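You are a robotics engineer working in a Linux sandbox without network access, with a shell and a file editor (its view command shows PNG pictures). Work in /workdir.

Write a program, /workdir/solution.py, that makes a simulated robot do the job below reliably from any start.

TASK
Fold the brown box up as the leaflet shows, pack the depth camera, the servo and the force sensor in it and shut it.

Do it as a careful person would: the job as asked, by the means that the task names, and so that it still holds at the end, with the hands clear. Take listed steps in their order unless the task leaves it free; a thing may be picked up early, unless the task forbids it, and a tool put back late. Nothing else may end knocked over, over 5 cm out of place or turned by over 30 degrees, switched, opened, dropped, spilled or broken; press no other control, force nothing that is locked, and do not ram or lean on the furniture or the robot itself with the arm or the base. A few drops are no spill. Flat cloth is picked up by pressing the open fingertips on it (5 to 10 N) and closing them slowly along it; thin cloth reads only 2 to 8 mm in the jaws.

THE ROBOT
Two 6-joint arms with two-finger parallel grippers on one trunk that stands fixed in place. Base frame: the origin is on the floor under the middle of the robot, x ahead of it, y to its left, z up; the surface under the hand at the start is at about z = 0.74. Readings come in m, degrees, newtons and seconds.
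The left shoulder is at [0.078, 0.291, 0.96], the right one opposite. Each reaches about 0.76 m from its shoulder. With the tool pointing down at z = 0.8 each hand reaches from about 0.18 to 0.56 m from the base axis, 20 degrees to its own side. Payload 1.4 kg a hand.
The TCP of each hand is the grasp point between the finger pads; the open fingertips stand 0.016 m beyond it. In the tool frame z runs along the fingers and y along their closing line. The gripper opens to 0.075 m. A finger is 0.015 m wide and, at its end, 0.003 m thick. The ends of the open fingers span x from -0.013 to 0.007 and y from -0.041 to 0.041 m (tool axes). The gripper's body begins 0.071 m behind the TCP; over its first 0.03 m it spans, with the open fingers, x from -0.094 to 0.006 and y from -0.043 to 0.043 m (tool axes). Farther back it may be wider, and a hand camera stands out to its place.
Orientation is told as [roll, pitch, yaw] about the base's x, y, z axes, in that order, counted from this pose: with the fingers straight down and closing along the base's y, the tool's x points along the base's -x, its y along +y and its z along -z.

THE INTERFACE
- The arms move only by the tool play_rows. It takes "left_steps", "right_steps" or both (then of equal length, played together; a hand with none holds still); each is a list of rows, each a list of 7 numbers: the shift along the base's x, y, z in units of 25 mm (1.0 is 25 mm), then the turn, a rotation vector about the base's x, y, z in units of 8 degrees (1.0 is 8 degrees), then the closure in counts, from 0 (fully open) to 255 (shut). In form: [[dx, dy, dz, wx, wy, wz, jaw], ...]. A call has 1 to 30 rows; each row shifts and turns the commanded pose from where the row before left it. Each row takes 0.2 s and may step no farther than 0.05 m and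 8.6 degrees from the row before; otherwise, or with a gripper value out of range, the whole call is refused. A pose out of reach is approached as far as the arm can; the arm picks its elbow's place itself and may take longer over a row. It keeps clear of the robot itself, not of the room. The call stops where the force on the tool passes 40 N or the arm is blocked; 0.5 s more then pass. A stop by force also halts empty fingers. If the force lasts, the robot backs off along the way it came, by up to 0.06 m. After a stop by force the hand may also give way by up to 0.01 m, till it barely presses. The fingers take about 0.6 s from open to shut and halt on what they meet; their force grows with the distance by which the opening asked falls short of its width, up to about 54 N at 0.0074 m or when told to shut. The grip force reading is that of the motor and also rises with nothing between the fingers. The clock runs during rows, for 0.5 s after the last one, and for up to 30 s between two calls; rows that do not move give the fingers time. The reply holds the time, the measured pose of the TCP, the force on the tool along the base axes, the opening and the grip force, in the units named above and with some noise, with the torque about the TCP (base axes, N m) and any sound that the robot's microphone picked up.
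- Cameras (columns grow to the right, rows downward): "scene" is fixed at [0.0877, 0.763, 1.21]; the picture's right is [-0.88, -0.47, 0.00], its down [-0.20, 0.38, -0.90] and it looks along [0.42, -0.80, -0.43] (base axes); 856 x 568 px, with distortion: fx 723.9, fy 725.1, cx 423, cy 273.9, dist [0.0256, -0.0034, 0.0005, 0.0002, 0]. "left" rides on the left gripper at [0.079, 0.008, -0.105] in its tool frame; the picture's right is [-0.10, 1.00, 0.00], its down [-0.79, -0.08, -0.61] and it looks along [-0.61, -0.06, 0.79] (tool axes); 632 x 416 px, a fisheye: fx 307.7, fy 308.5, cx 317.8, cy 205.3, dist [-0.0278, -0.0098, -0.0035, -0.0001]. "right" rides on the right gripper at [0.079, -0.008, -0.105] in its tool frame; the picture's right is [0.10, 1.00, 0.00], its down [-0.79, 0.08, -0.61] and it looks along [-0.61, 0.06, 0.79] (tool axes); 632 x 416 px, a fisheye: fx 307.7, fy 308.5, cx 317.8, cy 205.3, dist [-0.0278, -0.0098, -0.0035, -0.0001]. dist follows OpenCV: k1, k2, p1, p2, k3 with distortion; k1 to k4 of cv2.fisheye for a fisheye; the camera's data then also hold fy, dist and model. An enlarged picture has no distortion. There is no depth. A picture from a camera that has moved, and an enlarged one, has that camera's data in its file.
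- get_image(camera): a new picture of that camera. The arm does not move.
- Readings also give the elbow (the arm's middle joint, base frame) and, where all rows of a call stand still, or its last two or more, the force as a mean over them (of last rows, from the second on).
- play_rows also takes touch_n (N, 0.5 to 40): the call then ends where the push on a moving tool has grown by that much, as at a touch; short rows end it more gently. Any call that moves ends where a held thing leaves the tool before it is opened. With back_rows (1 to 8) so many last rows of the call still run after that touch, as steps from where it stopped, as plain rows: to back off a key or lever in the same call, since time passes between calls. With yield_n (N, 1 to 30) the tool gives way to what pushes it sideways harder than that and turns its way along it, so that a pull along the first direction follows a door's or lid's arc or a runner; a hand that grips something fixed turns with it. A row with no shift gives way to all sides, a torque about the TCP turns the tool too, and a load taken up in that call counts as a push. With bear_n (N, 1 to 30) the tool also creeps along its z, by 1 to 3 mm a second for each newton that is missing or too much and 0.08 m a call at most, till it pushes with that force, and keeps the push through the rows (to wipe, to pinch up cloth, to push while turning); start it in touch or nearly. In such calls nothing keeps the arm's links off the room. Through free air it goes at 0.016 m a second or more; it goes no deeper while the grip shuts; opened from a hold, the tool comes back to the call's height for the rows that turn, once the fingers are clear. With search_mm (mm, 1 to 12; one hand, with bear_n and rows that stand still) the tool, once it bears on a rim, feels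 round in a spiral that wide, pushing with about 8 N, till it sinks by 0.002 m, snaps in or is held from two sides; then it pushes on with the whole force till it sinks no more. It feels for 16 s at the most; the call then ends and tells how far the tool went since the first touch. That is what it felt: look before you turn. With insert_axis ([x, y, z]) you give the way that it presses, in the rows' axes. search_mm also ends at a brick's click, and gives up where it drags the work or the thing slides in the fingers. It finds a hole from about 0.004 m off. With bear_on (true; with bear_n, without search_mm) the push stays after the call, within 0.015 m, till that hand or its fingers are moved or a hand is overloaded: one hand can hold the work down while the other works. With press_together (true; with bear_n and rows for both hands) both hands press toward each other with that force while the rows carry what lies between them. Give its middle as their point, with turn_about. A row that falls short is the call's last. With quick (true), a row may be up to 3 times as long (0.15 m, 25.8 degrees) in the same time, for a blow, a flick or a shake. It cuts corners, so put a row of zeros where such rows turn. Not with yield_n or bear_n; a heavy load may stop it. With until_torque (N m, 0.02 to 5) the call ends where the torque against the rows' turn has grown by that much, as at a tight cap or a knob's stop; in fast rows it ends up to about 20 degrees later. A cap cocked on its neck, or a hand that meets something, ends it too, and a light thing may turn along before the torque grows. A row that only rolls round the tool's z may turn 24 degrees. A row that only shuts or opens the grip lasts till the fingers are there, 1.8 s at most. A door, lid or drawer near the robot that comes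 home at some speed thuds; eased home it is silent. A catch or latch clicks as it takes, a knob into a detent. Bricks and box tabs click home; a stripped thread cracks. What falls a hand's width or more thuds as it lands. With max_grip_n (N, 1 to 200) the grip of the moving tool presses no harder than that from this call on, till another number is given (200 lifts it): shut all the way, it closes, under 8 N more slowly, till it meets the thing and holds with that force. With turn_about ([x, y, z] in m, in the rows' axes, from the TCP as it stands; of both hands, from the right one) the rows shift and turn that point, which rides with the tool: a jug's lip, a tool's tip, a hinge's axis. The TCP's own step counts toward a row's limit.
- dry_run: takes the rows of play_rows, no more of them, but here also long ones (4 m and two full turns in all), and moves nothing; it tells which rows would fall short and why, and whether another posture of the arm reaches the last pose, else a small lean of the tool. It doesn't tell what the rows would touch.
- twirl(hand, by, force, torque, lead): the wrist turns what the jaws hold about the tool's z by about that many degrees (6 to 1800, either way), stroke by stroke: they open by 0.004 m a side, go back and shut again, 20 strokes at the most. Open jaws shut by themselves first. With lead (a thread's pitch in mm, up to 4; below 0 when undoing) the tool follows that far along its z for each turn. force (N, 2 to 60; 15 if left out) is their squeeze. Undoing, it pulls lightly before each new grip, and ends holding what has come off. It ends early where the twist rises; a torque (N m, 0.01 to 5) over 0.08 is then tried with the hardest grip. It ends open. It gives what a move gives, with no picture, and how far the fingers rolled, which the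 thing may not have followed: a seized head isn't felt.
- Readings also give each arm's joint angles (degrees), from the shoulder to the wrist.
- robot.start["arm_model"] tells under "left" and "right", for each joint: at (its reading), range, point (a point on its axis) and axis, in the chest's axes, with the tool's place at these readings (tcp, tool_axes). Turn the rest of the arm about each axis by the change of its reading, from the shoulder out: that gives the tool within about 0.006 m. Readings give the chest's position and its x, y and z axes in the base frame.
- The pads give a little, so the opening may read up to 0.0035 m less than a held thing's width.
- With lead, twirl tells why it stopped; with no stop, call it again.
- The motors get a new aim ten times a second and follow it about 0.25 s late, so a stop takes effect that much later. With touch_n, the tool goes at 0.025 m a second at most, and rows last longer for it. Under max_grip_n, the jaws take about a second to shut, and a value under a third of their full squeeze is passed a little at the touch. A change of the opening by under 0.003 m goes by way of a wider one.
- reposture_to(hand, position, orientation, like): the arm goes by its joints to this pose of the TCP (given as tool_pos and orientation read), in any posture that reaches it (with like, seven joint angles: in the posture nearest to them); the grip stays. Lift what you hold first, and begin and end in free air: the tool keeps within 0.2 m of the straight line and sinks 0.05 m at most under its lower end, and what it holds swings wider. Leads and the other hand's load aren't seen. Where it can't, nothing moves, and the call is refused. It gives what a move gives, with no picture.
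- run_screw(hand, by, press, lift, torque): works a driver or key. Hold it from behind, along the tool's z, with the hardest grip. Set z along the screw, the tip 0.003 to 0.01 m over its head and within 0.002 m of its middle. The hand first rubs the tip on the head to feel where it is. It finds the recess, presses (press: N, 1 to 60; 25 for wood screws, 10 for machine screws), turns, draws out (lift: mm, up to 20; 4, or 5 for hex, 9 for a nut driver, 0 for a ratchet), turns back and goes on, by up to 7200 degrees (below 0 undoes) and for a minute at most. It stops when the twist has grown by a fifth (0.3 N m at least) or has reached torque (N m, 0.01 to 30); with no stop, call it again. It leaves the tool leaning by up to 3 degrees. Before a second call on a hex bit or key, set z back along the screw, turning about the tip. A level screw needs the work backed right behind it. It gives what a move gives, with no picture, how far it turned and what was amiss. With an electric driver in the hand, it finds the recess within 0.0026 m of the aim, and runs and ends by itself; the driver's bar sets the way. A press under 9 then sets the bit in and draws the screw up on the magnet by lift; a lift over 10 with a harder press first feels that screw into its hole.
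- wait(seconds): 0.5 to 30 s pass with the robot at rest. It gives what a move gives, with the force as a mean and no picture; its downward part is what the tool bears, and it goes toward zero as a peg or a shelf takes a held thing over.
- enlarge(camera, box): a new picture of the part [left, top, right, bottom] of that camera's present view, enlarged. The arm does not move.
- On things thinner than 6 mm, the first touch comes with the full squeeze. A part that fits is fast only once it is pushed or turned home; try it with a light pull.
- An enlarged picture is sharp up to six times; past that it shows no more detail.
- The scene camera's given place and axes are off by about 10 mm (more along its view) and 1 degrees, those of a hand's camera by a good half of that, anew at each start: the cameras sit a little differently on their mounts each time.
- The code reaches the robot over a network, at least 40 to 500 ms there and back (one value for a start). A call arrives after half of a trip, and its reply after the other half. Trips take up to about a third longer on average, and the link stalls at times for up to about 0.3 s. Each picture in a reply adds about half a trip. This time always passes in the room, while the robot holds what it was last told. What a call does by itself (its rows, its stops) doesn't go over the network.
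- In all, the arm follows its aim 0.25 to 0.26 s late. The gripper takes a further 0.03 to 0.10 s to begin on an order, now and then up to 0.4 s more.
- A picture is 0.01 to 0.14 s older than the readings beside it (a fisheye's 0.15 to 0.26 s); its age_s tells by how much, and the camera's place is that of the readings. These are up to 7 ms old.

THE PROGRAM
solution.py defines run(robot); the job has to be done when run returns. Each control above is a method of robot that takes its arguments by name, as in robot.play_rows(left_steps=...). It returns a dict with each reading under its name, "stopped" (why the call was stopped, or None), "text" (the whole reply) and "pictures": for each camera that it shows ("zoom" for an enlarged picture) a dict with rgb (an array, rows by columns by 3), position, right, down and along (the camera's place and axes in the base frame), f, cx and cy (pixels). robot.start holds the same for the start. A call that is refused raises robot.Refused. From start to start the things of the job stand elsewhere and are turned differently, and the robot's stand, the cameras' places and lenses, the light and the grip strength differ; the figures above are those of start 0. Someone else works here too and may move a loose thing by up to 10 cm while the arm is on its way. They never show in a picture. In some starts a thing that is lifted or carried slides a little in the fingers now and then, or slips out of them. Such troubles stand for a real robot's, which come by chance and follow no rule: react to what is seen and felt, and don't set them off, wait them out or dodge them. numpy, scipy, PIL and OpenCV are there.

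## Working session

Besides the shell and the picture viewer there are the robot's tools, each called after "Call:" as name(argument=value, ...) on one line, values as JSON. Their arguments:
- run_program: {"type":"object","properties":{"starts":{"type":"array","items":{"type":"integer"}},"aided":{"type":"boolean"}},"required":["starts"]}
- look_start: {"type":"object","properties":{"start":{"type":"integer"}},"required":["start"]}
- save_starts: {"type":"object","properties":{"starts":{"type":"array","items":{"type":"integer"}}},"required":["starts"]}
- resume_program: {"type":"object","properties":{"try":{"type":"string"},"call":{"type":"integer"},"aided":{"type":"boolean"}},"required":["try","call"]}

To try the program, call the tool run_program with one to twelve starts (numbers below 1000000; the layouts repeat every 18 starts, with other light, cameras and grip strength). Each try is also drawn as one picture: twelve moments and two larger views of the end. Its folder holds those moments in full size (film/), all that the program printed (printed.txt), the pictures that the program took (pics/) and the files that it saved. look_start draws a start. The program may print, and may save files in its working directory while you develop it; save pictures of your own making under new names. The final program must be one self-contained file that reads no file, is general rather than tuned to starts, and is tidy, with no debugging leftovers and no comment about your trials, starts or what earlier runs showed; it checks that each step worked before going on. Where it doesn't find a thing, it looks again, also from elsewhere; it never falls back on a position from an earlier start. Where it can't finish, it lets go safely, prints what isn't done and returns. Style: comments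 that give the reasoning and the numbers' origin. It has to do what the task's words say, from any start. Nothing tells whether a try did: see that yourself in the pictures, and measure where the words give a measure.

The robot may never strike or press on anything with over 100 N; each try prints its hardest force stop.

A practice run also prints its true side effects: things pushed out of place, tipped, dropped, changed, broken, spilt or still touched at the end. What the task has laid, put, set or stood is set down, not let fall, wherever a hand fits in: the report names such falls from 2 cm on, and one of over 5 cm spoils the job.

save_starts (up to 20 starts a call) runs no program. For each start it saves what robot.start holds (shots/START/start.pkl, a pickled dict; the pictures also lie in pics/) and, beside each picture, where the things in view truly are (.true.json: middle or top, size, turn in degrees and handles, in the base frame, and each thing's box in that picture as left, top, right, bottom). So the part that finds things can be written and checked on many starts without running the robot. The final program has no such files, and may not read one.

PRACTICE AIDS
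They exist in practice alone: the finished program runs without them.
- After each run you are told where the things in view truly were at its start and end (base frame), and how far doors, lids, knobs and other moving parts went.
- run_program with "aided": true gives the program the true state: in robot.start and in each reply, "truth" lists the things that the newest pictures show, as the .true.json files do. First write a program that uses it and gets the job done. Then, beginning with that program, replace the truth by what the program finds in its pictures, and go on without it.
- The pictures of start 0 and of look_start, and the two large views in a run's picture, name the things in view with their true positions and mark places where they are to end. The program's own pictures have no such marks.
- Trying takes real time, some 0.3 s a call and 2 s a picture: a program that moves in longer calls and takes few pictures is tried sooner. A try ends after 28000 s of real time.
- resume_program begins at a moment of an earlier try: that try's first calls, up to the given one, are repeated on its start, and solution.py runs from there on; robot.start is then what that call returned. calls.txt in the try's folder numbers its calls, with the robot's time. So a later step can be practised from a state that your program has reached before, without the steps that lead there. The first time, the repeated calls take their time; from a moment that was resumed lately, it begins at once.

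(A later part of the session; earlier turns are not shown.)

```bash
cd /workdir; ls -R runs | head -60; head -c 2500 runs/002_start2/printed.txt; cat runs/002_start2/calls.txt
```

```text
runs:
002_start2

runs/002_start2:
calls.txt
film
film.png
pics
printed.txt
solution.py

runs/002_start2/film:
00_0s.png
01_0s.png
02_0s.png
03_0s.png
04_0s.png
05_0s.png
06_1s.png
07_1s.png
08_1s.png
09_1s.png
10_1s.png
11_1s.png

runs/002_start2/pics:
000_left.json
000_left.png
000_right.json
000_right.png
000_scene.json
000_scene.png
001_zoom.json
001_zoom.png
002_zoom.json
002_zoom.png
003_zoom.json
003_zoom.png
004_zoom.json
004_zoom.png
005_zoom.json
005_zoom.png
006_zoom.json
006_zoom.png
007_zoom.json
007_zoom.png
['Refused', '__class__', '__delattr__', '__dict__', '__dir__', '__doc__', '__eq__', '__firstlineno__', '__format__', '__ge__', '__getattr__', '__getattribute__', '__getstate__', '__gt__', '__hash__', '__init__', '__init_subclass__', '__le__', '__lt__', '__module__', '__ne__', '__new__', '__reduce__', '__reduce_ex__', '__repr__', '__setattr__', '__sizeof__', '__static_attributes__', '__str__', '__subclasshook__', '__weakref__', '_answer', '_n', 'start']
6.58 times; it has an f, cx and cy of its own
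{'position': array([ 0.1878, -0.016 ,  1.9063]), 'right': array([ 0.0813, -0.9967,  0.    ]), 'down': array([-0.9631, -0.0786, -0.2573]), 'along': array([ 0.2565,  0.0209, -0.9663]), 'f': 3995.2, 'cx': 1168.8, 'cy': 1660.6, 'age_s': 0.028, 'rgb': (569, 856, 3)}
6.60 times; it has an f, cx and cy of its own
{'position': array([ 0.1878, -0.016 ,  1.9063]), 'right': array([ 0.0813, -0.9967,  0.    ]), 'down': array([-0.9631, -0.0786, -0.2573]), 'along': array([ 0.2565,  0.0209, -0.9663]), 'f': 4006.4, 'cx': 382.0, 'cy': 1763.2, 'age_s': 0.038, 'rgb': (569, 856, 3)}
6.56 times; it has an f, cx and cy of its own
{'position': array([ 0.1878, -0.016 ,  1.9063]), 'right': array([ 0.0813, -0.9967,  0.    ]), 'down': array([-0.9631, -0.0786, -0.2573]), 'along': array([ 0.2565,  0.0209, -0.9663]), 'f': 3983.8, 'cx': 1101.8, 'cy': 1234.2, 'age_s': 0.038, 'rgb': (569, 856, 3)}
6.57 times; it has an f, cx and cy of its own
{'position': array([ 0.1878, -0.016 ,  1.9063]), 'right': array([ 0.0813, -0.9967,  0.    ]), 'down': array([-0.9631, -0.0786, -0.2573]), 'along': array([ 0.2565,  0.0209, -0.9663]), 'f': 3991.4, 'cx': 381.9, 'cy': 1367.1, 'age_s': 0.039, 'rgb': (569, 856, 3)}
3.17 times; it has an f, cx and cy of its own
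{'position': array([ 0.1878, -0.016 ,  1.9063]), 'right': array([ 0.0813, -0.9967,  0.    ]), 'down': array([-0.9631, -0.0786, -0.2573]), 'along': array([ 0.2565,  0.0209, -0.9663]), 'f': 1923.4, 'cx': 405.9, 'cy': 233.4, 'age_s': 0.039, 'rgb': (569, 856, 3)}
6.55 times; it has an f, cx and cy of its own
{'position': array([ 0.1878, -0.016 ,  1.9063]), 'right': array([ 0.0813, -0.9967,  0.    ]), 'down': array([-0.9631, -0.0786, -0.2573]), 'along': array([ 0.2565,  0.0209, -0.9663]), 'f': 3976.2, 'cx': 807.4, 'cy': 417.4, 'age_s': 0.039, 'rgb': (569, 856, 3)}
6.55 times; it has an f, cx and cy of its own
{'position': array([ 0.1878, -0.016 ,  1.9063]), 'right': array([ 0.0813, -0.9967,  0.    ]), 'down': array([-0.9631, -0.0786, -0.2573]), 'along': array([ 1 0.1 s enlarge
2 0.2 s enlarge
3 0.3 s enlarge
4 0.4 s enlarge
5 0.5 s enlarge
6 0.6 s enlarge
7 0.7 s enlarge
```

```bash
cd /workdir; python3 - <<'E'
from PIL import Image
M=Image.new('RGB',(856*2,569*2))
for i in range(4): M.paste(Image.open(f'runs/002_start2/pics/00{i+1}_zoom.png'),((i%2)*856,(i//2)*569))
M.save('v/leaf.jpg',quality=92)
E
```

```text
(no output)
```

View /workdir/v/leaf.jpg

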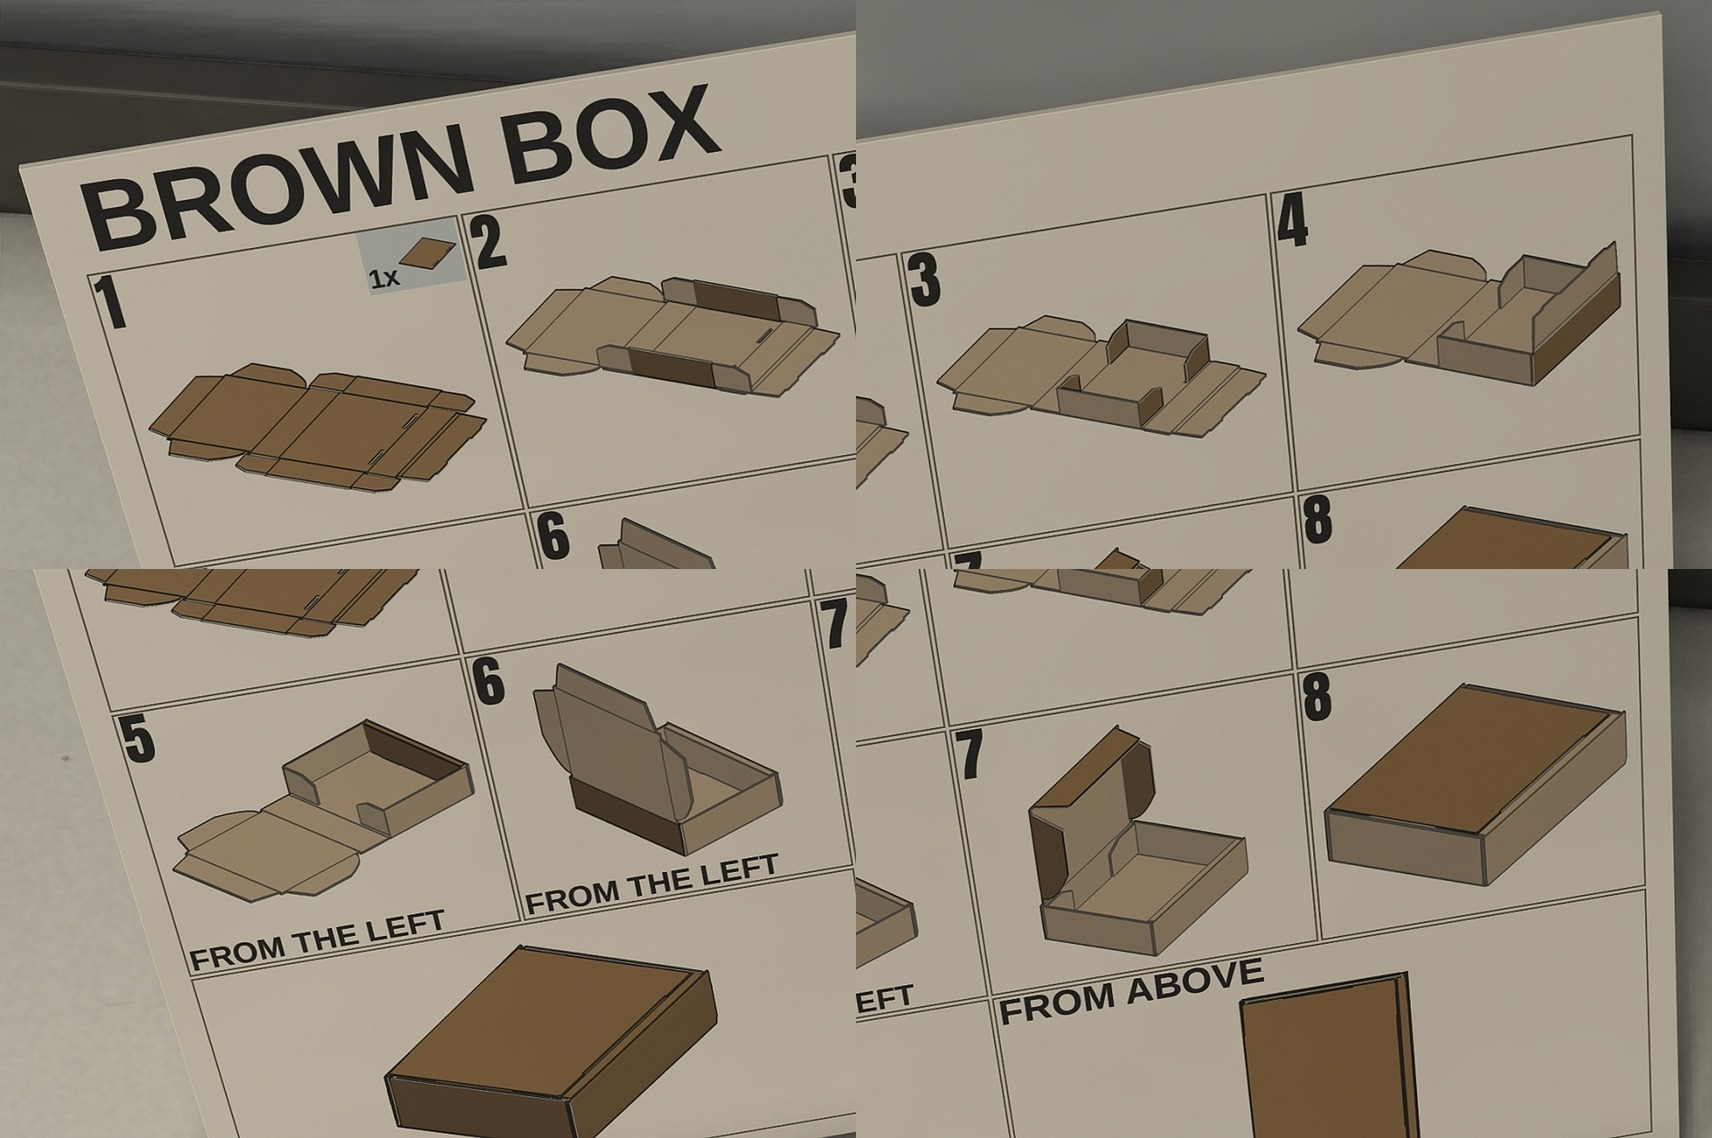

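View /workdir/runs/002_start2/pics/005_zoom.png

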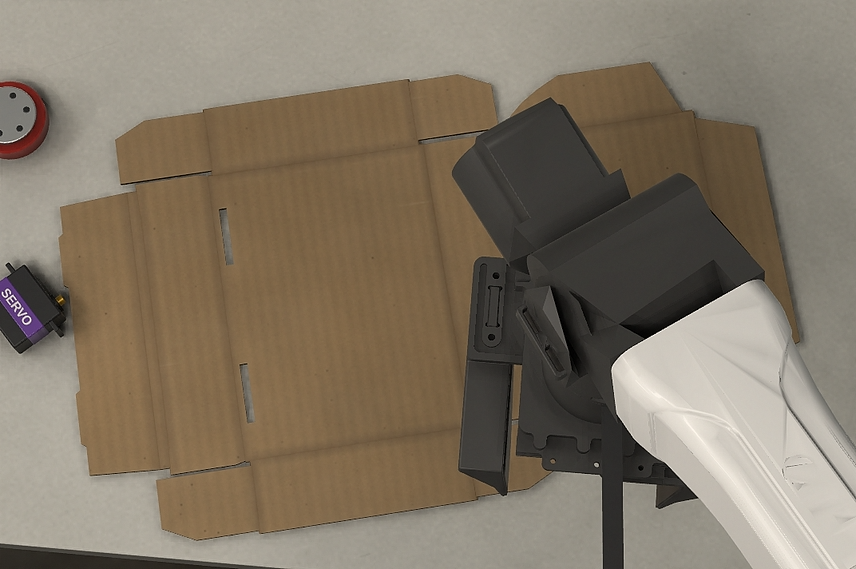

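```bash
cd /workdir
cat > solution.py <<'E'
import time
def run(robot):
    def z(b):
        robot.enlarge(camera='scene',box=b)
    t=time.time()
    r=robot.play_rows(left_steps=[[0,0,-1,0,0,0,0]]*4)
    print(time.time()-t); print(r['text']); print(r.keys(), r['pictures'].keys(), len(r.get('truth',[])))
    B=[0,60,450,360]
    z(B)
    for k in range(3):
        r=robot.play_rows(left_steps=[[0,0,0,0,0,-1,0]]*5)
        print(time.time()-t, r['left_orientation'],r['left_tool_pos'], r['left_joint angles'],len(r.get('truth',[])))
        z(B)
    r=robot.play_rows(left_steps=[[0,0,0,0,0,0,255]])
    print(r['text'])
    z(B)
    robot.get_image(camera='left')
    r=robot.play_rows(left_steps=[[0,0,0,0,0,1,255]]*11)
    z(B)
    for j in (200,150,100,50):
        r=robot.play_rows(left_steps=[[0,0,0,0,0,0,j]])
        print(j,r['left_finger_gap'])
        robot.get_image(camera='left')
    print(robot.dry_run(left_steps=[[10,0,-4,0,0,0,0],[10,0,0,0,0,0,0]]))
E
```

```text
(no output)
```

Call:
run_program(starts=[16], aided=true)

```text
start 16: the program ran to its end; ended at 21 s after 22 calls; force stops 0; side effects: none; picture: runs/003_start16/film.png
truly, at the start (base frame, m): brown box middle [0.427, -0.07, 0.741], turned -154.0 degrees; depth camera middle [0.444, -0.382, 0.75], turned 73.0 degrees; brown box inside top [0.427, -0.071, 0.743], turned -154.0 degrees; servo middle [0.357, 0.274, 0.75], turned 71.0 degrees; force sensor middle [0.479, 0.184, 0.749], turned -102.0 degrees; brown box right side middle [0.324, -0.119, 0.741], turned to 0.0 degrees (shut 90.0, open 0.0); brown box right back ear middle [0.364, -0.201, 0.741], turned to 0.0 degrees (shut 90.0, open 0.0); brown box right front ear middle [0.283, -0.034, 0.741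], turned to -0.0 degrees (shut 90.0, open 0.0); brown box right lid wing middle [0.412, -0.278, 0.741], turned to 0.0 degrees (shut 90.0, open 0.0); brown box back wall middle [0.466, -0.152, 0.741], turned to -0.0 degrees (shut 90.0, open 0.0); brown box front wall middle [0.387, 0.013, 0.741], turned to -0.0 degrees (shut 90.0, open 0.0); brown box wall top middle [0.376, 0.037, 0.741], turned to -0.0 degrees (shut 90.0, open 0.0); brown box lid middle [0.504, -0.23, 0.741], turned to -0.0 degrees (shut 90.0, open 0.0); brown box inner wall middle [0.365, 0.059, 0.741], turned to 0.0 degrees (shut 90.0, open 0.0); brown box left side middle [0.53, -0.02, 0.741], turned to 0.0 degrees (shut 90.0, open 0.0); brown box left back ear middle [0.569, -0.102, 0.741], turned to 0.0 degrees (shut 90.0, open 0.0)
truly, at the end (base frame, m): brown box middle [0.427, -0.07, 0.741], turned -154.0 degrees; depth camera middle [0.444, -0.382, 0.75], turned 73.0 degrees; brown box inside top [0.427, -0.071, 0.743], turned -154.0 degrees; servo middle [0.357, 0.274, 0.75], turned 71.0 degrees; force sensor middle [0.479, 0.184, 0.749], turned -102.0 degrees; brown box right side middle [0.324, -0.119, 0.741], turned to 0.0 degrees (shut 90.0, open 0.0); brown box right back ear middle [0.364, -0.201, 0.741], turned to 0.0 degrees (shut 90.0, open 0.0); brown box right front ear middle [0.283, -0.034, 0.741], turned to -0.0 degrees (shut 90.0, open 0.0); brown box right lid wing middle [0.412, -0.278, 0.741], turned to 0.0 degrees (shut 90.0, open 0.0); brown box back wall middle [0.466, -0.152, 0.741], turned to -0.0 degrees (shut 90.0, open 0.0); brown box front wall middle [0.387, 0.013, 0.741], turned to -0.0 degrees (shut 90.0, open 0.0); brown box wall top middle [0.376, 0.037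, 0.741], turned to -0.0 degrees (shut 90.0, open 0.0); brown box lid middle [0.504, -0.23, 0.741], turned to -0.0 degrees (shut 90.0, open 0.0); brown box inner wall middle [0.365, 0.059, 0.741], turned to 0.0 degrees (shut 90.0, open 0.0); brown box left side middle [0.53, -0.02, 0.741], turned to 0.0 degrees (shut 90.0, open 0.0); brown box left back ear middle [0.569, -0.102, 0.741], turned to 0.0 degrees (shut 90.0, open 0.0)
truly, parts that move: brown box right side turns from 90 (shut) to 0 (open) degrees: 0 at the start, 0 to 0 on the way, 0 at the end; brown box right back ear turns from 90 (shut) to 0 (open) degrees: 0 at the start, 0 to 0 on the way, 0 at the end; brown box right front ear turns from 90 (shut) to 0 (open) degrees: -0 at the start, -0 to -0 on the way, -0 at the end; brown box right lid wing turns from 90 (shut) to 0 (open) degrees: 0 at the start, 0 to 0 on the way, 0 at the end; brown box back wall turns from 90 (shut) to 0 (open) degrees: -0 at the start, -0 to -0 on the way, -0 at the end; brown box front wall turns from 90 (shut) to 0 (open) degrees: -0 at the start, -0 to -0 on the way, -0 at the end; brown box wall top turns from 90 (shut) to 0 (open) degrees: -0 at the start, -0 to -0 on the way, -0 at the end; brown box lid turns from 90 (shut) to 0 (open) degrees: -0 at the start, -0 to -0 on the way, -0 at the end
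ame': 'servo', 'centre': [0.357, 0.274, 0.75], 'size': [0.054, 0.042, 0.02], 'yaw': 71.0, 'tilt': 0, 'foot_top_z': [0.74, 0.76]}, {'name': 'force sensor', 'centre': [0.479, 0.184, 0.749], 'size': [0.048, 0.048, 0.019], 'yaw': -102.0, 'tilt': 0, 'foot_top_z': [0.74, 0.759]}, {'name': 'brown box right side', 'centre': [0.324, -0.119, 0.741], 'moves': 'turns', 'axis': [-0.43, 0.9, 0.0], 'pivot': [0.344, -0.109, 0.741], 'now': 0.0, 'shut_open': [90.0, 0.0]}, {'name': 'brown box right back ear', 'centre': [0.364, -0.201, 0.741], 'handles': [[0.376, -0.216, 0.741]], 'moves': 'turns', 'axis': [-0.9, -0.43, 0.0], 'pivot': [0.352, -0.178, 0.741], 'now': 0.0, 'shut_open': [90.0, 0.0]}, {'name': 'brown box right front ear', 'centre': [0.283, -0.034, 0.741], 'handles': [[0.277, -0.012, 0.741]], 'moves': 'turns', 'axis': [0.9, 0.43, 0.0], 'pivot': [0.295, -0.06, 0.741], 'now': -0.0, 'shut_open': [90.0, 0.0]}, {'name': 'brown box right lid wing', 'centre': [0.412, -0.278, 0.741], 'handles': [[0.405, -0.292, 0.741]], 'moves': 'turns', 'axis': [-0.43, 0.9, 0.0], 'pivot': [0.426, -0.268, 0.741], 'now': 0.0, 'shut_open': [90.0, 0.0]}, {'name': 'brown box back wall', 'centre': [0.466, -0.152, 0.741], 'moves': 'turns', 'axis': [-0.9, -0.43, 0.0], 'pivot': [0.457, -0.132, 0.741], 'now': -0.0, 'shut_open': [90.0, 0.0]}, {'name': 'brown box front wall', 'centre': [0.387, 0.013, 0.741], 'moves': 'turns', 'axis': [0.9, 0.43, 0.0], 'pivot': [0.397, -0.007, 0.741], 'now': -0.0, 'shut_open': [90.0, 0.0]}, {'name': 'brown box wall top', 'centre': [0.376, 0.037, 0.741], 'moves': 'turns', 'axis': [0.9, 0.43, 0.0], 'pivot': [0.377, 0.033, 0.741], 'now': -0.0, 'shut_open': [90.0, 0.0]}, {'name': 'brown box lid', 'centre': [0.504, -0.23, 0.741], 'moves': 'turns', 'axis': [-0.9, -0.43, 0.0], 'pivot': [0.476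, -0.172, 0.741], 'now': -0.0, 'shut_open': [90.0, 0.0]}, {'name': 'brown box inner wall', 'centre': [0.365, 0.059, 0.741], 'handles': [[0.358, 0.072, 0.741]], 'moves': 'turns', 'axis': [0.9, 0.43, 0.0], 'pivot': [0.374, 0.039, 0.741], 'now': 0.0, 'shut_open': [90.0, 0.0]}, {'name': 'brown box left side', 'centre': [0.53, -0.02, 0.741], 'moves': 'turns', 'axis': [0.43, -0.9, 0.0], 'pivot': [0.509, -0.03, 0.741], 'now': 0.0, 'shut_open': [90.0, 0.0]}, {'name': 'brown box left back ear', 'centre': [0.569, -0.102, 0.741], 'handles': [[0.569, -0.123, 0.741]], 'moves': 'turns', 'axis': [-0.9, -0.43, 0.0], 'pivot': [0.559, -0.079, 0.741], 'now': 0.0, 'shut_open': [90.0, 0.0]}], 'pictures': {}}
```

```bash
cd /workdir; cat runs/003*/printed.txt | cut -c1-900; ls runs/003*/pics
```

```text
1.999924898147583
clock: 1.5
left_tool_pos: [0.2653, 0.4486, 0.9134]
left_orientation: [-0.5, 1.3, 0.3]
left_contact_force: [-1.2, 0.6, 1.4]
left_ft_torque: [-0.02, 0.06, -0.06]
left_finger_gap: 0.0751
left_finger_force: 0.0
left_joint angles: [-30.7, 7.3, 0.0, 112.4, 61.7, 90.2, -30.4]
left_elbow: [0.103, 0.3268, 1.221]
right_tool_pos: [0.2895, -0.1706, 1.0204]
right_orientation: [-0.2, -0.6, 0.6]
right_contact_force: [0.0, -0.3, 0.3]
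right_ft_torque: [0.01, 0.01, -0.01]
right_finger_gap: 0.075
right_finger_force: 0.1
right_joint angles: [25.7, 6.9, 0.0, 87.9, 84.7, 90.4, 25.0]
right_elbow: [0.1066, -0.2807, 1.2224]
left joints allow a turn about the tool's z of: [90.0, -160.0]
chest position: [-0.0001, 0.0001, 0.9601]
chest axes: [[1.0, 0.0, 0.0], [0.0, 1.0, 0.0], [0.0, 0.0, 1.0]]
dict_keys(['stopped', 'text', 'clock', 'left_tool_pos', 'left_orientation', 'left_contact_force', 'left_ft_torque', 'left_finger_gap', 'left_finger_force', 'left_joint angles', 'left_elbow', 'right_tool_pos', 'right_orientation', 'right_contact_force', 'right_ft_torque', 'right_finger_gap', 'right_finger_force', 'right_joint angles', 'right_elbow', "left joints allow a turn about the tool's z of", 'chest position', 'chest axes', 'truth', 'pictures']) dict_keys([]) 16
5.4114830493927 [-0.6, 0.6, -37.7] [0.2675, 0.4501, 0.9102] [-26.8, 3.0, 0.0, 117.7, 60.1, 90.3, -64.5] 16
8.171295881271362 [0.0, 0.2, -77.6] [0.2685, 0.4505, 0.9107] [-26.1, -4.0, 0.0, 124.5, 59.5, 90.2, -103.7] 16
10.815216541290283 [-0.1, 0.2, -90.1] [0.2712, 0.4498, 0.91] [-26.4, -5.6, 0.0, 126.1, 59.5, 90.2, -116.6] 16
clock: 9.4
left_tool_pos: [0.2716, 0.45, 0.9104]
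left_orientation: [0.0, 0.3, -90.8]
left_contact_force: [2.5, 0.0, -0.1]
left_mean force: [2.68, 0.39, -0.26]
left_ft_torque: [0.01, 0.01, 0.01]
left_finger_gap: 0.0
left_finger_force: 42.1
left_joint angles: [-26.5, -5.7, 0.0, 126.1, 59.5, 90.2, -117.3]
left_elbow: [0.0555, 0.2999, 1.2217]
right_tool_pos: [0.2895, -0.1706, 1.0204]
right_orientation: [-0.2, -0.6, 0.6]
right_contact_force: [0.2, 0.4, 0.0]
right_mean force: [-0.04, 0.1, -0.08]
right_ft_torque: [0.05, 0.01, 0.02]
right_finger_gap: 0.075
right_finger_force: 0.0
right_joint angles: [25.7, 6.9, 0.0, 87.9, 84.7, 90.4, 25.0]
right_elbow: [0.1066, -0.2807, 1.2224]
left joints allow a turn about the tool's z of: [0.0, -250.0]
chest position: [-0.0001, 0.0001, 0.9601]
chest axes: [[1.0, 0.0, 0.0], [0.0, 1.0, 0.0], [0.0, 0.0, 1.0]]
200 0.0159
150 0.0309
100 0.0459
50 0.0601
{'stopped': None, 'text': 'left hand would fall short: row 2 (row 2: joint 4 at its end (1 is at the shoulder); short by 0.249 m and 0.0 degrees; no clear posture reaches the last pose from here)', 'left hand would fall short': 'row 2 (row 2: joint 4 at its end (1 is at the shoulder); short by 0.249 m and 0.0 degrees; no clear posture reaches the last pose from here)', 'truth': [{'name': 'brown box', 'centre': [0.427, -0.07, 0.741], 'size': [0.183, 0.138, 0.003], 'yaw': -154.0, 'tilt': 0, 'foot_top_z': [0.74, 0.743]}, {'name': 'depth camera', 'centre': [0.444, -0.382, 0.75], 'size': [0.088, 0.026, 0.019], 'yaw': 73.0, 'tilt': 0, 'foot_top_z': [0.74, 0.759]}, {'name': 'brown box inside', 'top': [0.427, -0.071, 0.743], 'size': [0.156, 0.101], 'yaw': -154.0}, {'name': 'servo', 'centre': [0.357, 0.274, 0.75], 'size': [0.054, 0.042, 0.02], 'yaw': 71.0, 'tilt': 0, 'foot_top_z': [0.74, 0.76]}, 
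000_left.json
000_left.png
000_right.json
000_right.png
000_scene.json
000_scene.png
002_zoom.json
002_zoom.png
004_zoom.json
004_zoom.png
007_zoom.json
007_zoom.png
009_zoom.json
009_zoom.png
011_zoom.json
011_zoom.png
012_left.json
012_left.png
015_zoom.json
015_zoom.png
017_left.json
017_left.png
019_left.json
019_left.png
022_left.json
022_left.png
024_left.json
024_left.png
```

```bash
cd /workdir; cat > mont.py <<'E'
import sys,glob
from PIL import Image,ImageDraw
# usage: mont.py out cols width files...
out,cols,w=sys.argv[1],int(sys.argv[2]),int(sys.argv[3])
fs=sys.argv[4:]
ims=[]
for f in fs:
    im=Image.open(f).convert('RGB'); im=im.resize((w,int(im.height*w/im.width)),Image.LANCZOS)
    ImageDraw.Draw(im).text((3,3),f.split('/')[-1][:-4],fill=(255,255,0)); ims.append(im)
h=max(i.height for i in ims); rows=(len(ims)+cols-1)//cols
M=Image.new('RGB',(w*cols,h*rows))
for i,im in enumerate(ims): M.paste(im,((i%cols)*w,(i//cols)*h))
M.save(out,quality=90)
E
cd runs/003*/pics; python3 ../../../mont.py ../../../v/a.jpg 3 600 002_zoom.png 004_zoom.png 007_zoom.png 009_zoom.png 011_zoom.png 015_zoom.png 012_left.png 019_left.png 024_left.png
```

```text
(no output)
```

View /workdir/v/a.jpg

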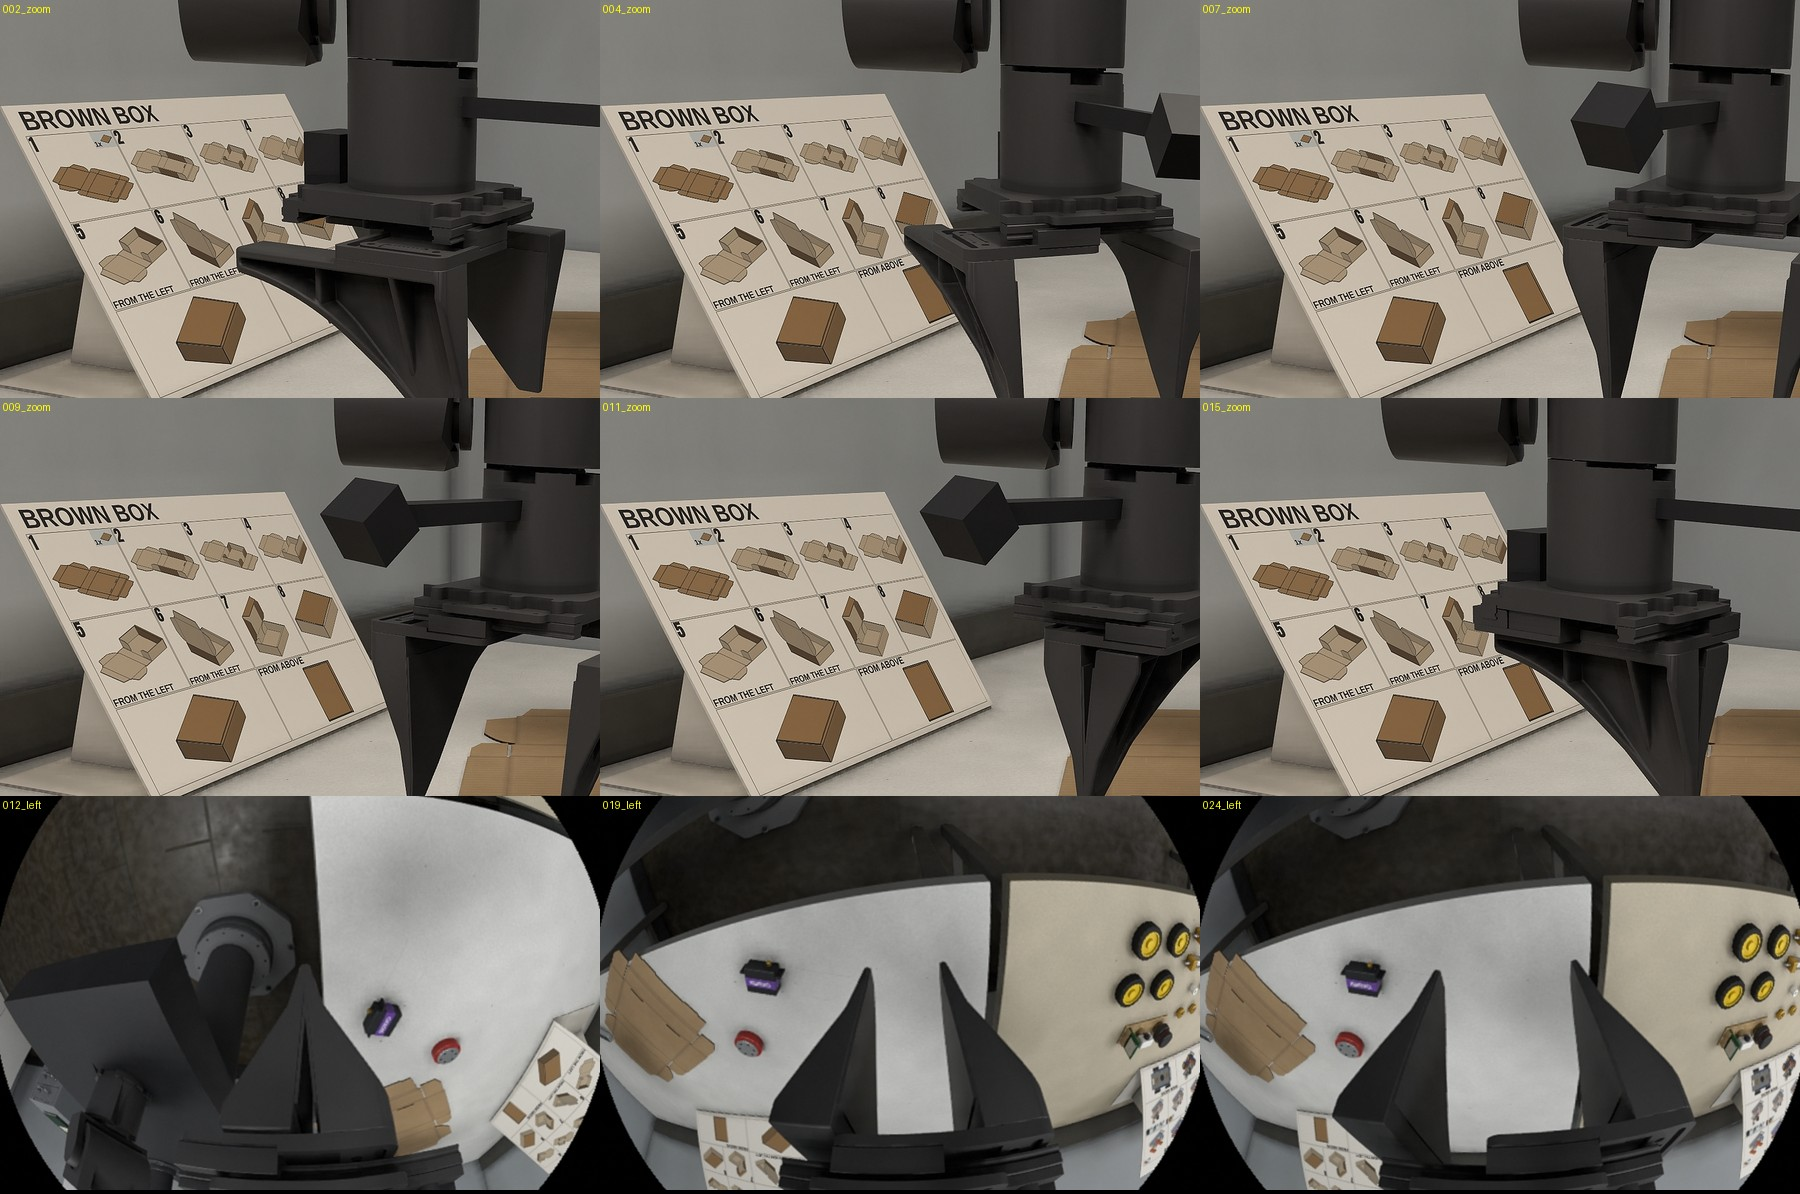

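```bash
cd /workdir; which gcc g++ cc clang; python3 - <<'E'
import json,numpy as np,collections
S=[]
for i in range(18):
    T={}
    for c in ['scene','left','right']:
        for t in json.load(open(f'shots/{i}/pics/000_{c}.true.json'))['things']: T[t['name']]=t
    P={}
    for n,t in T.items():
        if n.startswith('brown box'):
            for k in ('centre','pivot','top'):
                if k in t: P[n[10:]+':'+k]=np.array(t[k])
            if 'handles' in t: P[n[10:]+':h']=np.array(t['handles'][0])
    S.append([P,np.array(T['brown box']['centre'][:2]),np.radians(T['brown box']['yaw'])])
def R(a): return np.array([[np.cos(a),-np.sin(a)],[np.sin(a),np.cos(a)]])
for it in range(5):
    A=collections.defaultdict(list)
    for P,c,a in S:
        for k,p in P.items(): A[k].append(R(-a)@(p[:2]-c))
    M={k:np.mean(v,0) for k,v in A.items()}
    for s in S:
        X=np.array([M[k] for k in s[0]]);Y=np.array([s[0][k][:2] for k in s[0]])
        H=(X-X.mean(0)).T@(Y-Y.mean(0)); a=np.arctan2(H[0,1]-H[1,0],H[0,0]+H[1,1]); s[2]=a; s[1]=Y.mean(0)-R(a)@X.mean(0)
for k in sorted(M): print(k,np.round(M[k]*1000,1),len(A[k]), set(float(s[0][k][2]) for s in S if k in s[0]))
E
cat > lib0.py <<'E'
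import numpy as np, time, pickle, cv2
from scipy.spatial.transform import Rotation as Rot
R0=np.diag([-1.,1,-1])
def rv(v): return Rot.from_rotvec(v).as_matrix()
def rx(d): return rv([np.radians(d),0,0])
def ry(d): return rv([0,np.radians(d),0])
def rz(d): return rv([0,0,np.radians(d)])
def logR(R): return Rot.from_matrix(R).as_rotvec()
LOG=open('log.txt','w'); REC=[]
def log(*a):
    print(*[np.round(x,4).tolist() if isinstance(x,np.ndarray) else (round(x,4) if isinstance(x,float) else x) for x in a],file=LOG,flush=True)
class Hand:
    def __init__(s,n): s.n=n; s.jaw=0
    def read(s,r):
        n=s.n
        s.p=np.array(r[n+'_tool_pos']); s.R=Rot.from_euler('xyz',r[n+'_orientation'],degrees=True).as_matrix()@R0
        s.f=np.array(r.get(n+'_mean force',r[n+'_contact_force'])); s.t=np.array(r[n+'_ft_torque']); s.q=np.array(r[n+'_joint angles']); s.gap=r[n+'_finger_gap']
    def sync(s): s.cp=s.p.copy(); s.cR=s.R.copy()
class Bot:
    def __init__(s,robot):
        s.r=robot; s.L=Hand('left'); s.Rt=Hand('right'); s.H=[s.L,s.Rt]; s.T={}
        r=robot.start
        if 'left_tool_pos' not in r: r=robot.wait(seconds=0.5)
        s.take(r)
        for h in s.H: h.sync(); h.jaw=float(np.clip(255*(1-h.gap/0.075),0,255))
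    def take(s,r):
        s.last=r
        if 'left_tool_pos' in r:
            for h in s.H: h.read(r)
        for t in r.get('truth',[]): s.T[t['name'].replace('brown box ','')]=t
    def ang(s): return ' '.join('%s=%.0f'%(''.join(w[0] for w in k.split()),t['now']) for k,t in sorted(s.T.items()) if 'now' in t and abs(t['now'])>0.5)+' box %s %s t%s'%(s.T['brown box']['centre'],s.T['brown box']['yaw'],s.T['brown box']['tilt'])
    def rows(s,h,way,v,w):
        out=[]; p,R,j=h.cp,h.cR,h.jaw
        for W in way:
            p1=p if W[0] is None else np.array(W[0],float); R1=R if len(W)<2 or W[1] is None else W[1]; j1=j if len(W)<3 else W[2]
            d=logR(R1@R.T); n=max(1,int(np.ceil(max(np.linalg.norm(p1-p)/v,np.degrees(np.linalg.norm(d))/w)-1e-6)))
            for k in range(n): out.append(list((p1-p)/n/0.025)+list(np.degrees(d)/n/8)+[j+(j1-j)*(k+1)/n])
            p,R,j=p1,R1,j1
        h.cp,h.cR,h.jaw=p,R,j
        return [[float(x) for x in r] for r in out]
    def go(s,ways,v=0.03,w=8,**kw):
        rows={h:s.rows(h,way,v,w) for h,way in ways.items()}
        n=max(len(r) for r in rows.values())
        for h,r in rows.items(): r+= [[0,0,0,0,0,0,r[-1][6]]]*(n-len(r))
        for i in range(0,n,30):
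            r=s.r.play_rows(**{h.n+'_steps':x[i:i+30] for h,x in rows.items()},**kw); s.take(r)
            if r['stopped']:
                log('STOP',r['stopped'])
                for h in ways: h.sync()
                break
        extra=[l for l in r['text'].split('\n') if not l.startswith(('left_','right_','clock','chest','left joints allow','right joints allow'))]
        if extra: log('TEXT',extra)
        REC.append(dict(kind='move',r={k:v for k,v in r.items() if k not in('pictures','text')},cmd={h.n:(h.cp.copy(),h.cR.copy(),h.jaw) for h in s.H}))
        return r
    def pic(s,cam,box=None):
        r=s.r.get_image(camera=cam) if box is None else s.r.enlarge(camera=cam,box=[int(x) for x in box])
        s.take(r); P=list(r['pictures'].values())[0]
        REC.append(dict(kind='pic',cam=cam,zoom=box,pic=P,truth=dict(s.T),hands={h.n:(h.p.copy(),h.R.copy(),h.q.copy(),h.gap,h.f.copy(),h.t.copy()) for h in s.H}))
        return P
    def save(s):
        pickle.dump(dict(rec=REC,model=s.r.start.get('arm_model')),open('rec.pkl','wb'))
E
cat > e1.py <<'E'
def run(robot):
    b=Bot(robot); L,R=b.L,b.Rt
    b.go({R:[([0.25,-0.42,0.98],R0)]})
    b.pic('scene',[300,200,570,380])
    for x in (300,385,450):
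        for y in (205,288): b.pic('scene',[x,y,x+130,y+87])
    c=np.array([0.456,0.055,0.74])
    rng=np.random.default_rng(0)
    for h,sg in ((L,1),(R,-1)):
        for d,Rr in [((-0.1,0,0.2),R0),((-0.05,0,0.12),R0),((0,0,0.05),R0),((0,0,0.05),rz(-sg*45)@R0),((0,0,0.05),rz(-sg*90)@R0),((0.1,0,0.06),rz(-sg*90)@R0),((-0.1,0,0.06),rz(-sg*90)@R0),
                     ((0,0,0.06),rx(-sg*25)@rz(-sg*90)@R0),((0,0,0.06),ry(25)@rz(-sg*90)@R0),((0,0,0.06),ry(-25)@rz(-sg*90)@R0),((0,0,0.06),rz(sg*45)@R0),((0,0,0.05),R0)]:
            b.go({h:[(c+d,Rr,0)]})
            log(h.n,(h.p-h.cp)*1000,np.degrees(logR(h.R@h.cR.T)).round(1),h.f,h.t,h.q)
            b.pic(h.n)
        b.go({h:[([0.25,sg*0.42,0.98],R0)]})
    b.save()
E
cat lib0.py e1.py > solution.py
```

```text
:centre [-0. -0.] 18 {0.741}
back wall:centre [-0.1 91.7] 18 {0.741}
back wall:pivot [-0.1 69. ] 18 {0.741}
front wall:centre [  0.1 -91.8] 18 {0.741}
front wall:pivot [  0.1 -69.2] 18 {0.741}
inner wall:centre [  -0.  -143.2] 15 {0.741}
inner wall:h [ 1.000e-01 -1.574e+02] 15 {0.741}
inner wall:pivot [ 1.000e-01 -1.208e+02] 15 {0.741}
inside:top [-0.   1.6] 18 {0.743}
left back ear:centre [-113.8   91. ] 6 {0.741}
left back ear:h [-104.9  110. ] 6 {0.741}
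left back ear:pivot [-114.7   65.6] 6 {0.741}
left front ear:centre [-114.   -94.4] 8 {0.741}
left front ear:h [-104.6 -116.5] 8 {0.741}
left front ear:pivot [-114.7  -65.7] 8 {0.741}
left lid wing:centre [-103.8  180.8] 8 {0.741}
left lid wing:h [-116.   191.3] 8 {0.741}
left lid wing:pivot [-87.  178.1] 8 {0.741}
left side:centre [-114.4   -0.2] 8 {0.741}
left side:pivot [-91.4  -0.1] 8 {0.741}
lid flap:centre [ -0.  260.5] 13 {0.741}
lid flap:h [-1.00e-01  2.71e+02] 13 {0.741}
lid flap:pivot [-2.000e-01  2.421e+02] 13 {0.741}
lid:centre [ -0.  178.1] 17 {0.741}
lid:pivot [-1.000e-01  1.141e+02] 17 {0.741}
right back ear:centre [113.8  91.2] 17 {0.741}
right back ear:h [109.6 110.1] 17 {0.741}
right back ear:pivot [114.8  65.7] 17 {0.741}
right front ear:centre [114.2 -94.3] 18 {0.741}
right front ear:h [ 109.8 -116.5] 18 {0.741}
right front ear:pivot [114.8 -65.7] 18 {0.741}
right lid wing:centre [103.9 180.9] 17 {0.741}
right lid wing:h [115.9 191.4] 17 {0.741}
right lid wing:pivot [ 87.  178.4] 17 {0.741}
right side:centre [114.2  -0. ] 17 {0.741}
right side:pivot [91.6  0. ] 17 {0.741}
wall top:centre [ 1.000e-01 -1.177e+02] 18 {0.741}
wall top:pivot [ 1.000e-01 -1.141e+02] 18 {0.741}
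which: no gcc in (/usr/local/sbin:/usr/local/bin:/usr/sbin:/usr/bin:/sbin:/bin)
which: no g++ in (/usr/local/sbin:/usr/local/bin:/usr/sbin:/usr/bin:/sbin:/bin)
which: no cc in (/usr/local/sbin:/usr/local/bin:/usr/sbin:/usr/bin:/sbin:/bin)
which: no clang in (/usr/local/sbin:/usr/local/bin:/usr/sbin:/usr/bin:/sbin:/bin)
```

Call:
run_program(starts=[2], aided=true)

```text
start 2: the program ran to its end; ended at 57 s after 58 calls; force stops 0; side effects: none; picture: runs/004_start2/film.png
truly, at the start (base frame, m): brown box middle [0.456, 0.055, 0.741], turned -166.0 degrees; depth camera middle [0.454, -0.442, 0.75], turned 69.0 degrees; brown box inside top [0.456, 0.053, 0.743], turned -166.0 degrees; servo middle [0.433, 0.245, 0.75], turned -137.0 degrees; force sensor middle [0.553, 0.273, 0.749], turned -71.0 degrees; brown box right back ear middle [0.367, -0.061, 0.741], turned to 0.0 degrees (shut 90.0, open 0.0); brown box right lid wing middle [0.398, -0.145, 0.741], turned to 0.0 degrees (shut 90.0, open 0.0); brown box right side middle [0.345, 0.028, 0.741], turned to 0.0 degrees (shut 90.0, open 0.0); brown box back wall middle [0.478, -0.034, 0.741], turned to -0.0 degrees (shut 90.0, open 0.0); brown box lid middle [0.498, -0.118, 0.741], turned to -0.0 degrees (shut 90.0, open 0.0); brown box right front ear middle [0.323, 0.119, 0.741], turned to -0.0 degrees (shut 90.0, open 0.0); brown box lid flap middle [0.518, -0.198, 0.741], turned to 0.0 degrees (shut 90.0, open 0.0); brown box front wall middle [0.434, 0.144, 0.741], turned to -0.0 degrees (shut 90.0, open 0.0); brown box left lid wing middle [0.6, -0.096, 0.741], turned to 0.0 degrees (shut 90.0, open 0.0); brown box left back ear middle [0.588, -0.006, 0.741], turned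 to 0.0 degrees (shut 90.0, open 0.0); brown box wall top middle [0.428, 0.169, 0.741], turned to -0.0 degrees (shut 90.0, open 0.0)
truly, at the end (base frame, m): brown box middle [0.456, 0.055, 0.741], turned -166.0 degrees; depth camera middle [0.454, -0.442, 0.75], turned 69.0 degrees; brown box inside top [0.456, 0.053, 0.743], turned -166.0 degrees; servo middle [0.433, 0.245, 0.75], turned -137.0 degrees; force sensor middle [0.553, 0.273, 0.749], turned -71.0 degrees; brown box right lid wing middle [0.398, -0.145, 0.741], turned to 0.0 degrees (shut 90.0, open 0.0); brown box right back ear middle [0.367, -0.061, 0.741], turned to 0.0 degrees (shut 90.0, open 0.0); brown box lid flap middle [0.518, -0.198, 0.741], turned to 0.0 degrees (shut 90.0, open 0.0); brown box right side middle [0.345, 0.028, 0.741], turned to 0.0 degrees (shut 90.0, open 0.0); brown box inner wall middle [0.422, 0.194, 0.741], turned to 0.0 degrees (shut 90.0, open 0.0); brown box lid middle [0.498, -0.118, 0.741], turned to -0.0 degrees (shut 90.0, open 0.0); brown box right front ear middle [0.323, 0.119, 0.741], turned to -0.0 degrees (shut 90.0, open 0.0); brown box wall top middle [0.428, 0.169, 0.741], turned to -0.0 degrees (shut 90.0, open 0.0); brown box back wall middle [0.478, -0.034, 0.741], turned to -0.0 degrees (shut 90.0, open 0.0); brown box front wall middle [0.434, 0.144, 0.741], turned to -0.0 degrees (shut 90.0, open 0.0)
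truly, parts that move: brown box right back ear turns from 90 (shut) to 0 (open) degrees: 0 at the start, 0 to 0 on the way, 0 at the end; brown box right lid wing turns from 90 (shut) to 0 (open) degrees: 0 at the start, 0 to 0 on the way, 0 at the end; brown box right side turns from 90 (shut) to 0 (open) degrees: 0 at the start, 0 to 0 on the way, 0 at the end; brown box back wall turns from 90 (shut) to 0 (open) degrees: -0 at the start, -0 to -0 on the way, -0 at the end; brown box lid turns from 90 (shut) to 0 (open) degrees: -0 at the start, -0 to -0 on the way, -0 at the end; brown box right front ear turns from 90 (shut) to 0 (open) degrees: -0 at the start, -0 to -0 on the way, -0 at the end; brown box lid flap turns from 90 (shut) to 0 (open) degrees: 0 at the start, 0 to 0 on the way, 0 at the end; brown box front wall turns from 90 (shut) to 0 (open) degrees: -0 at the start, -0 to -0 on the way, -0 at the end
```

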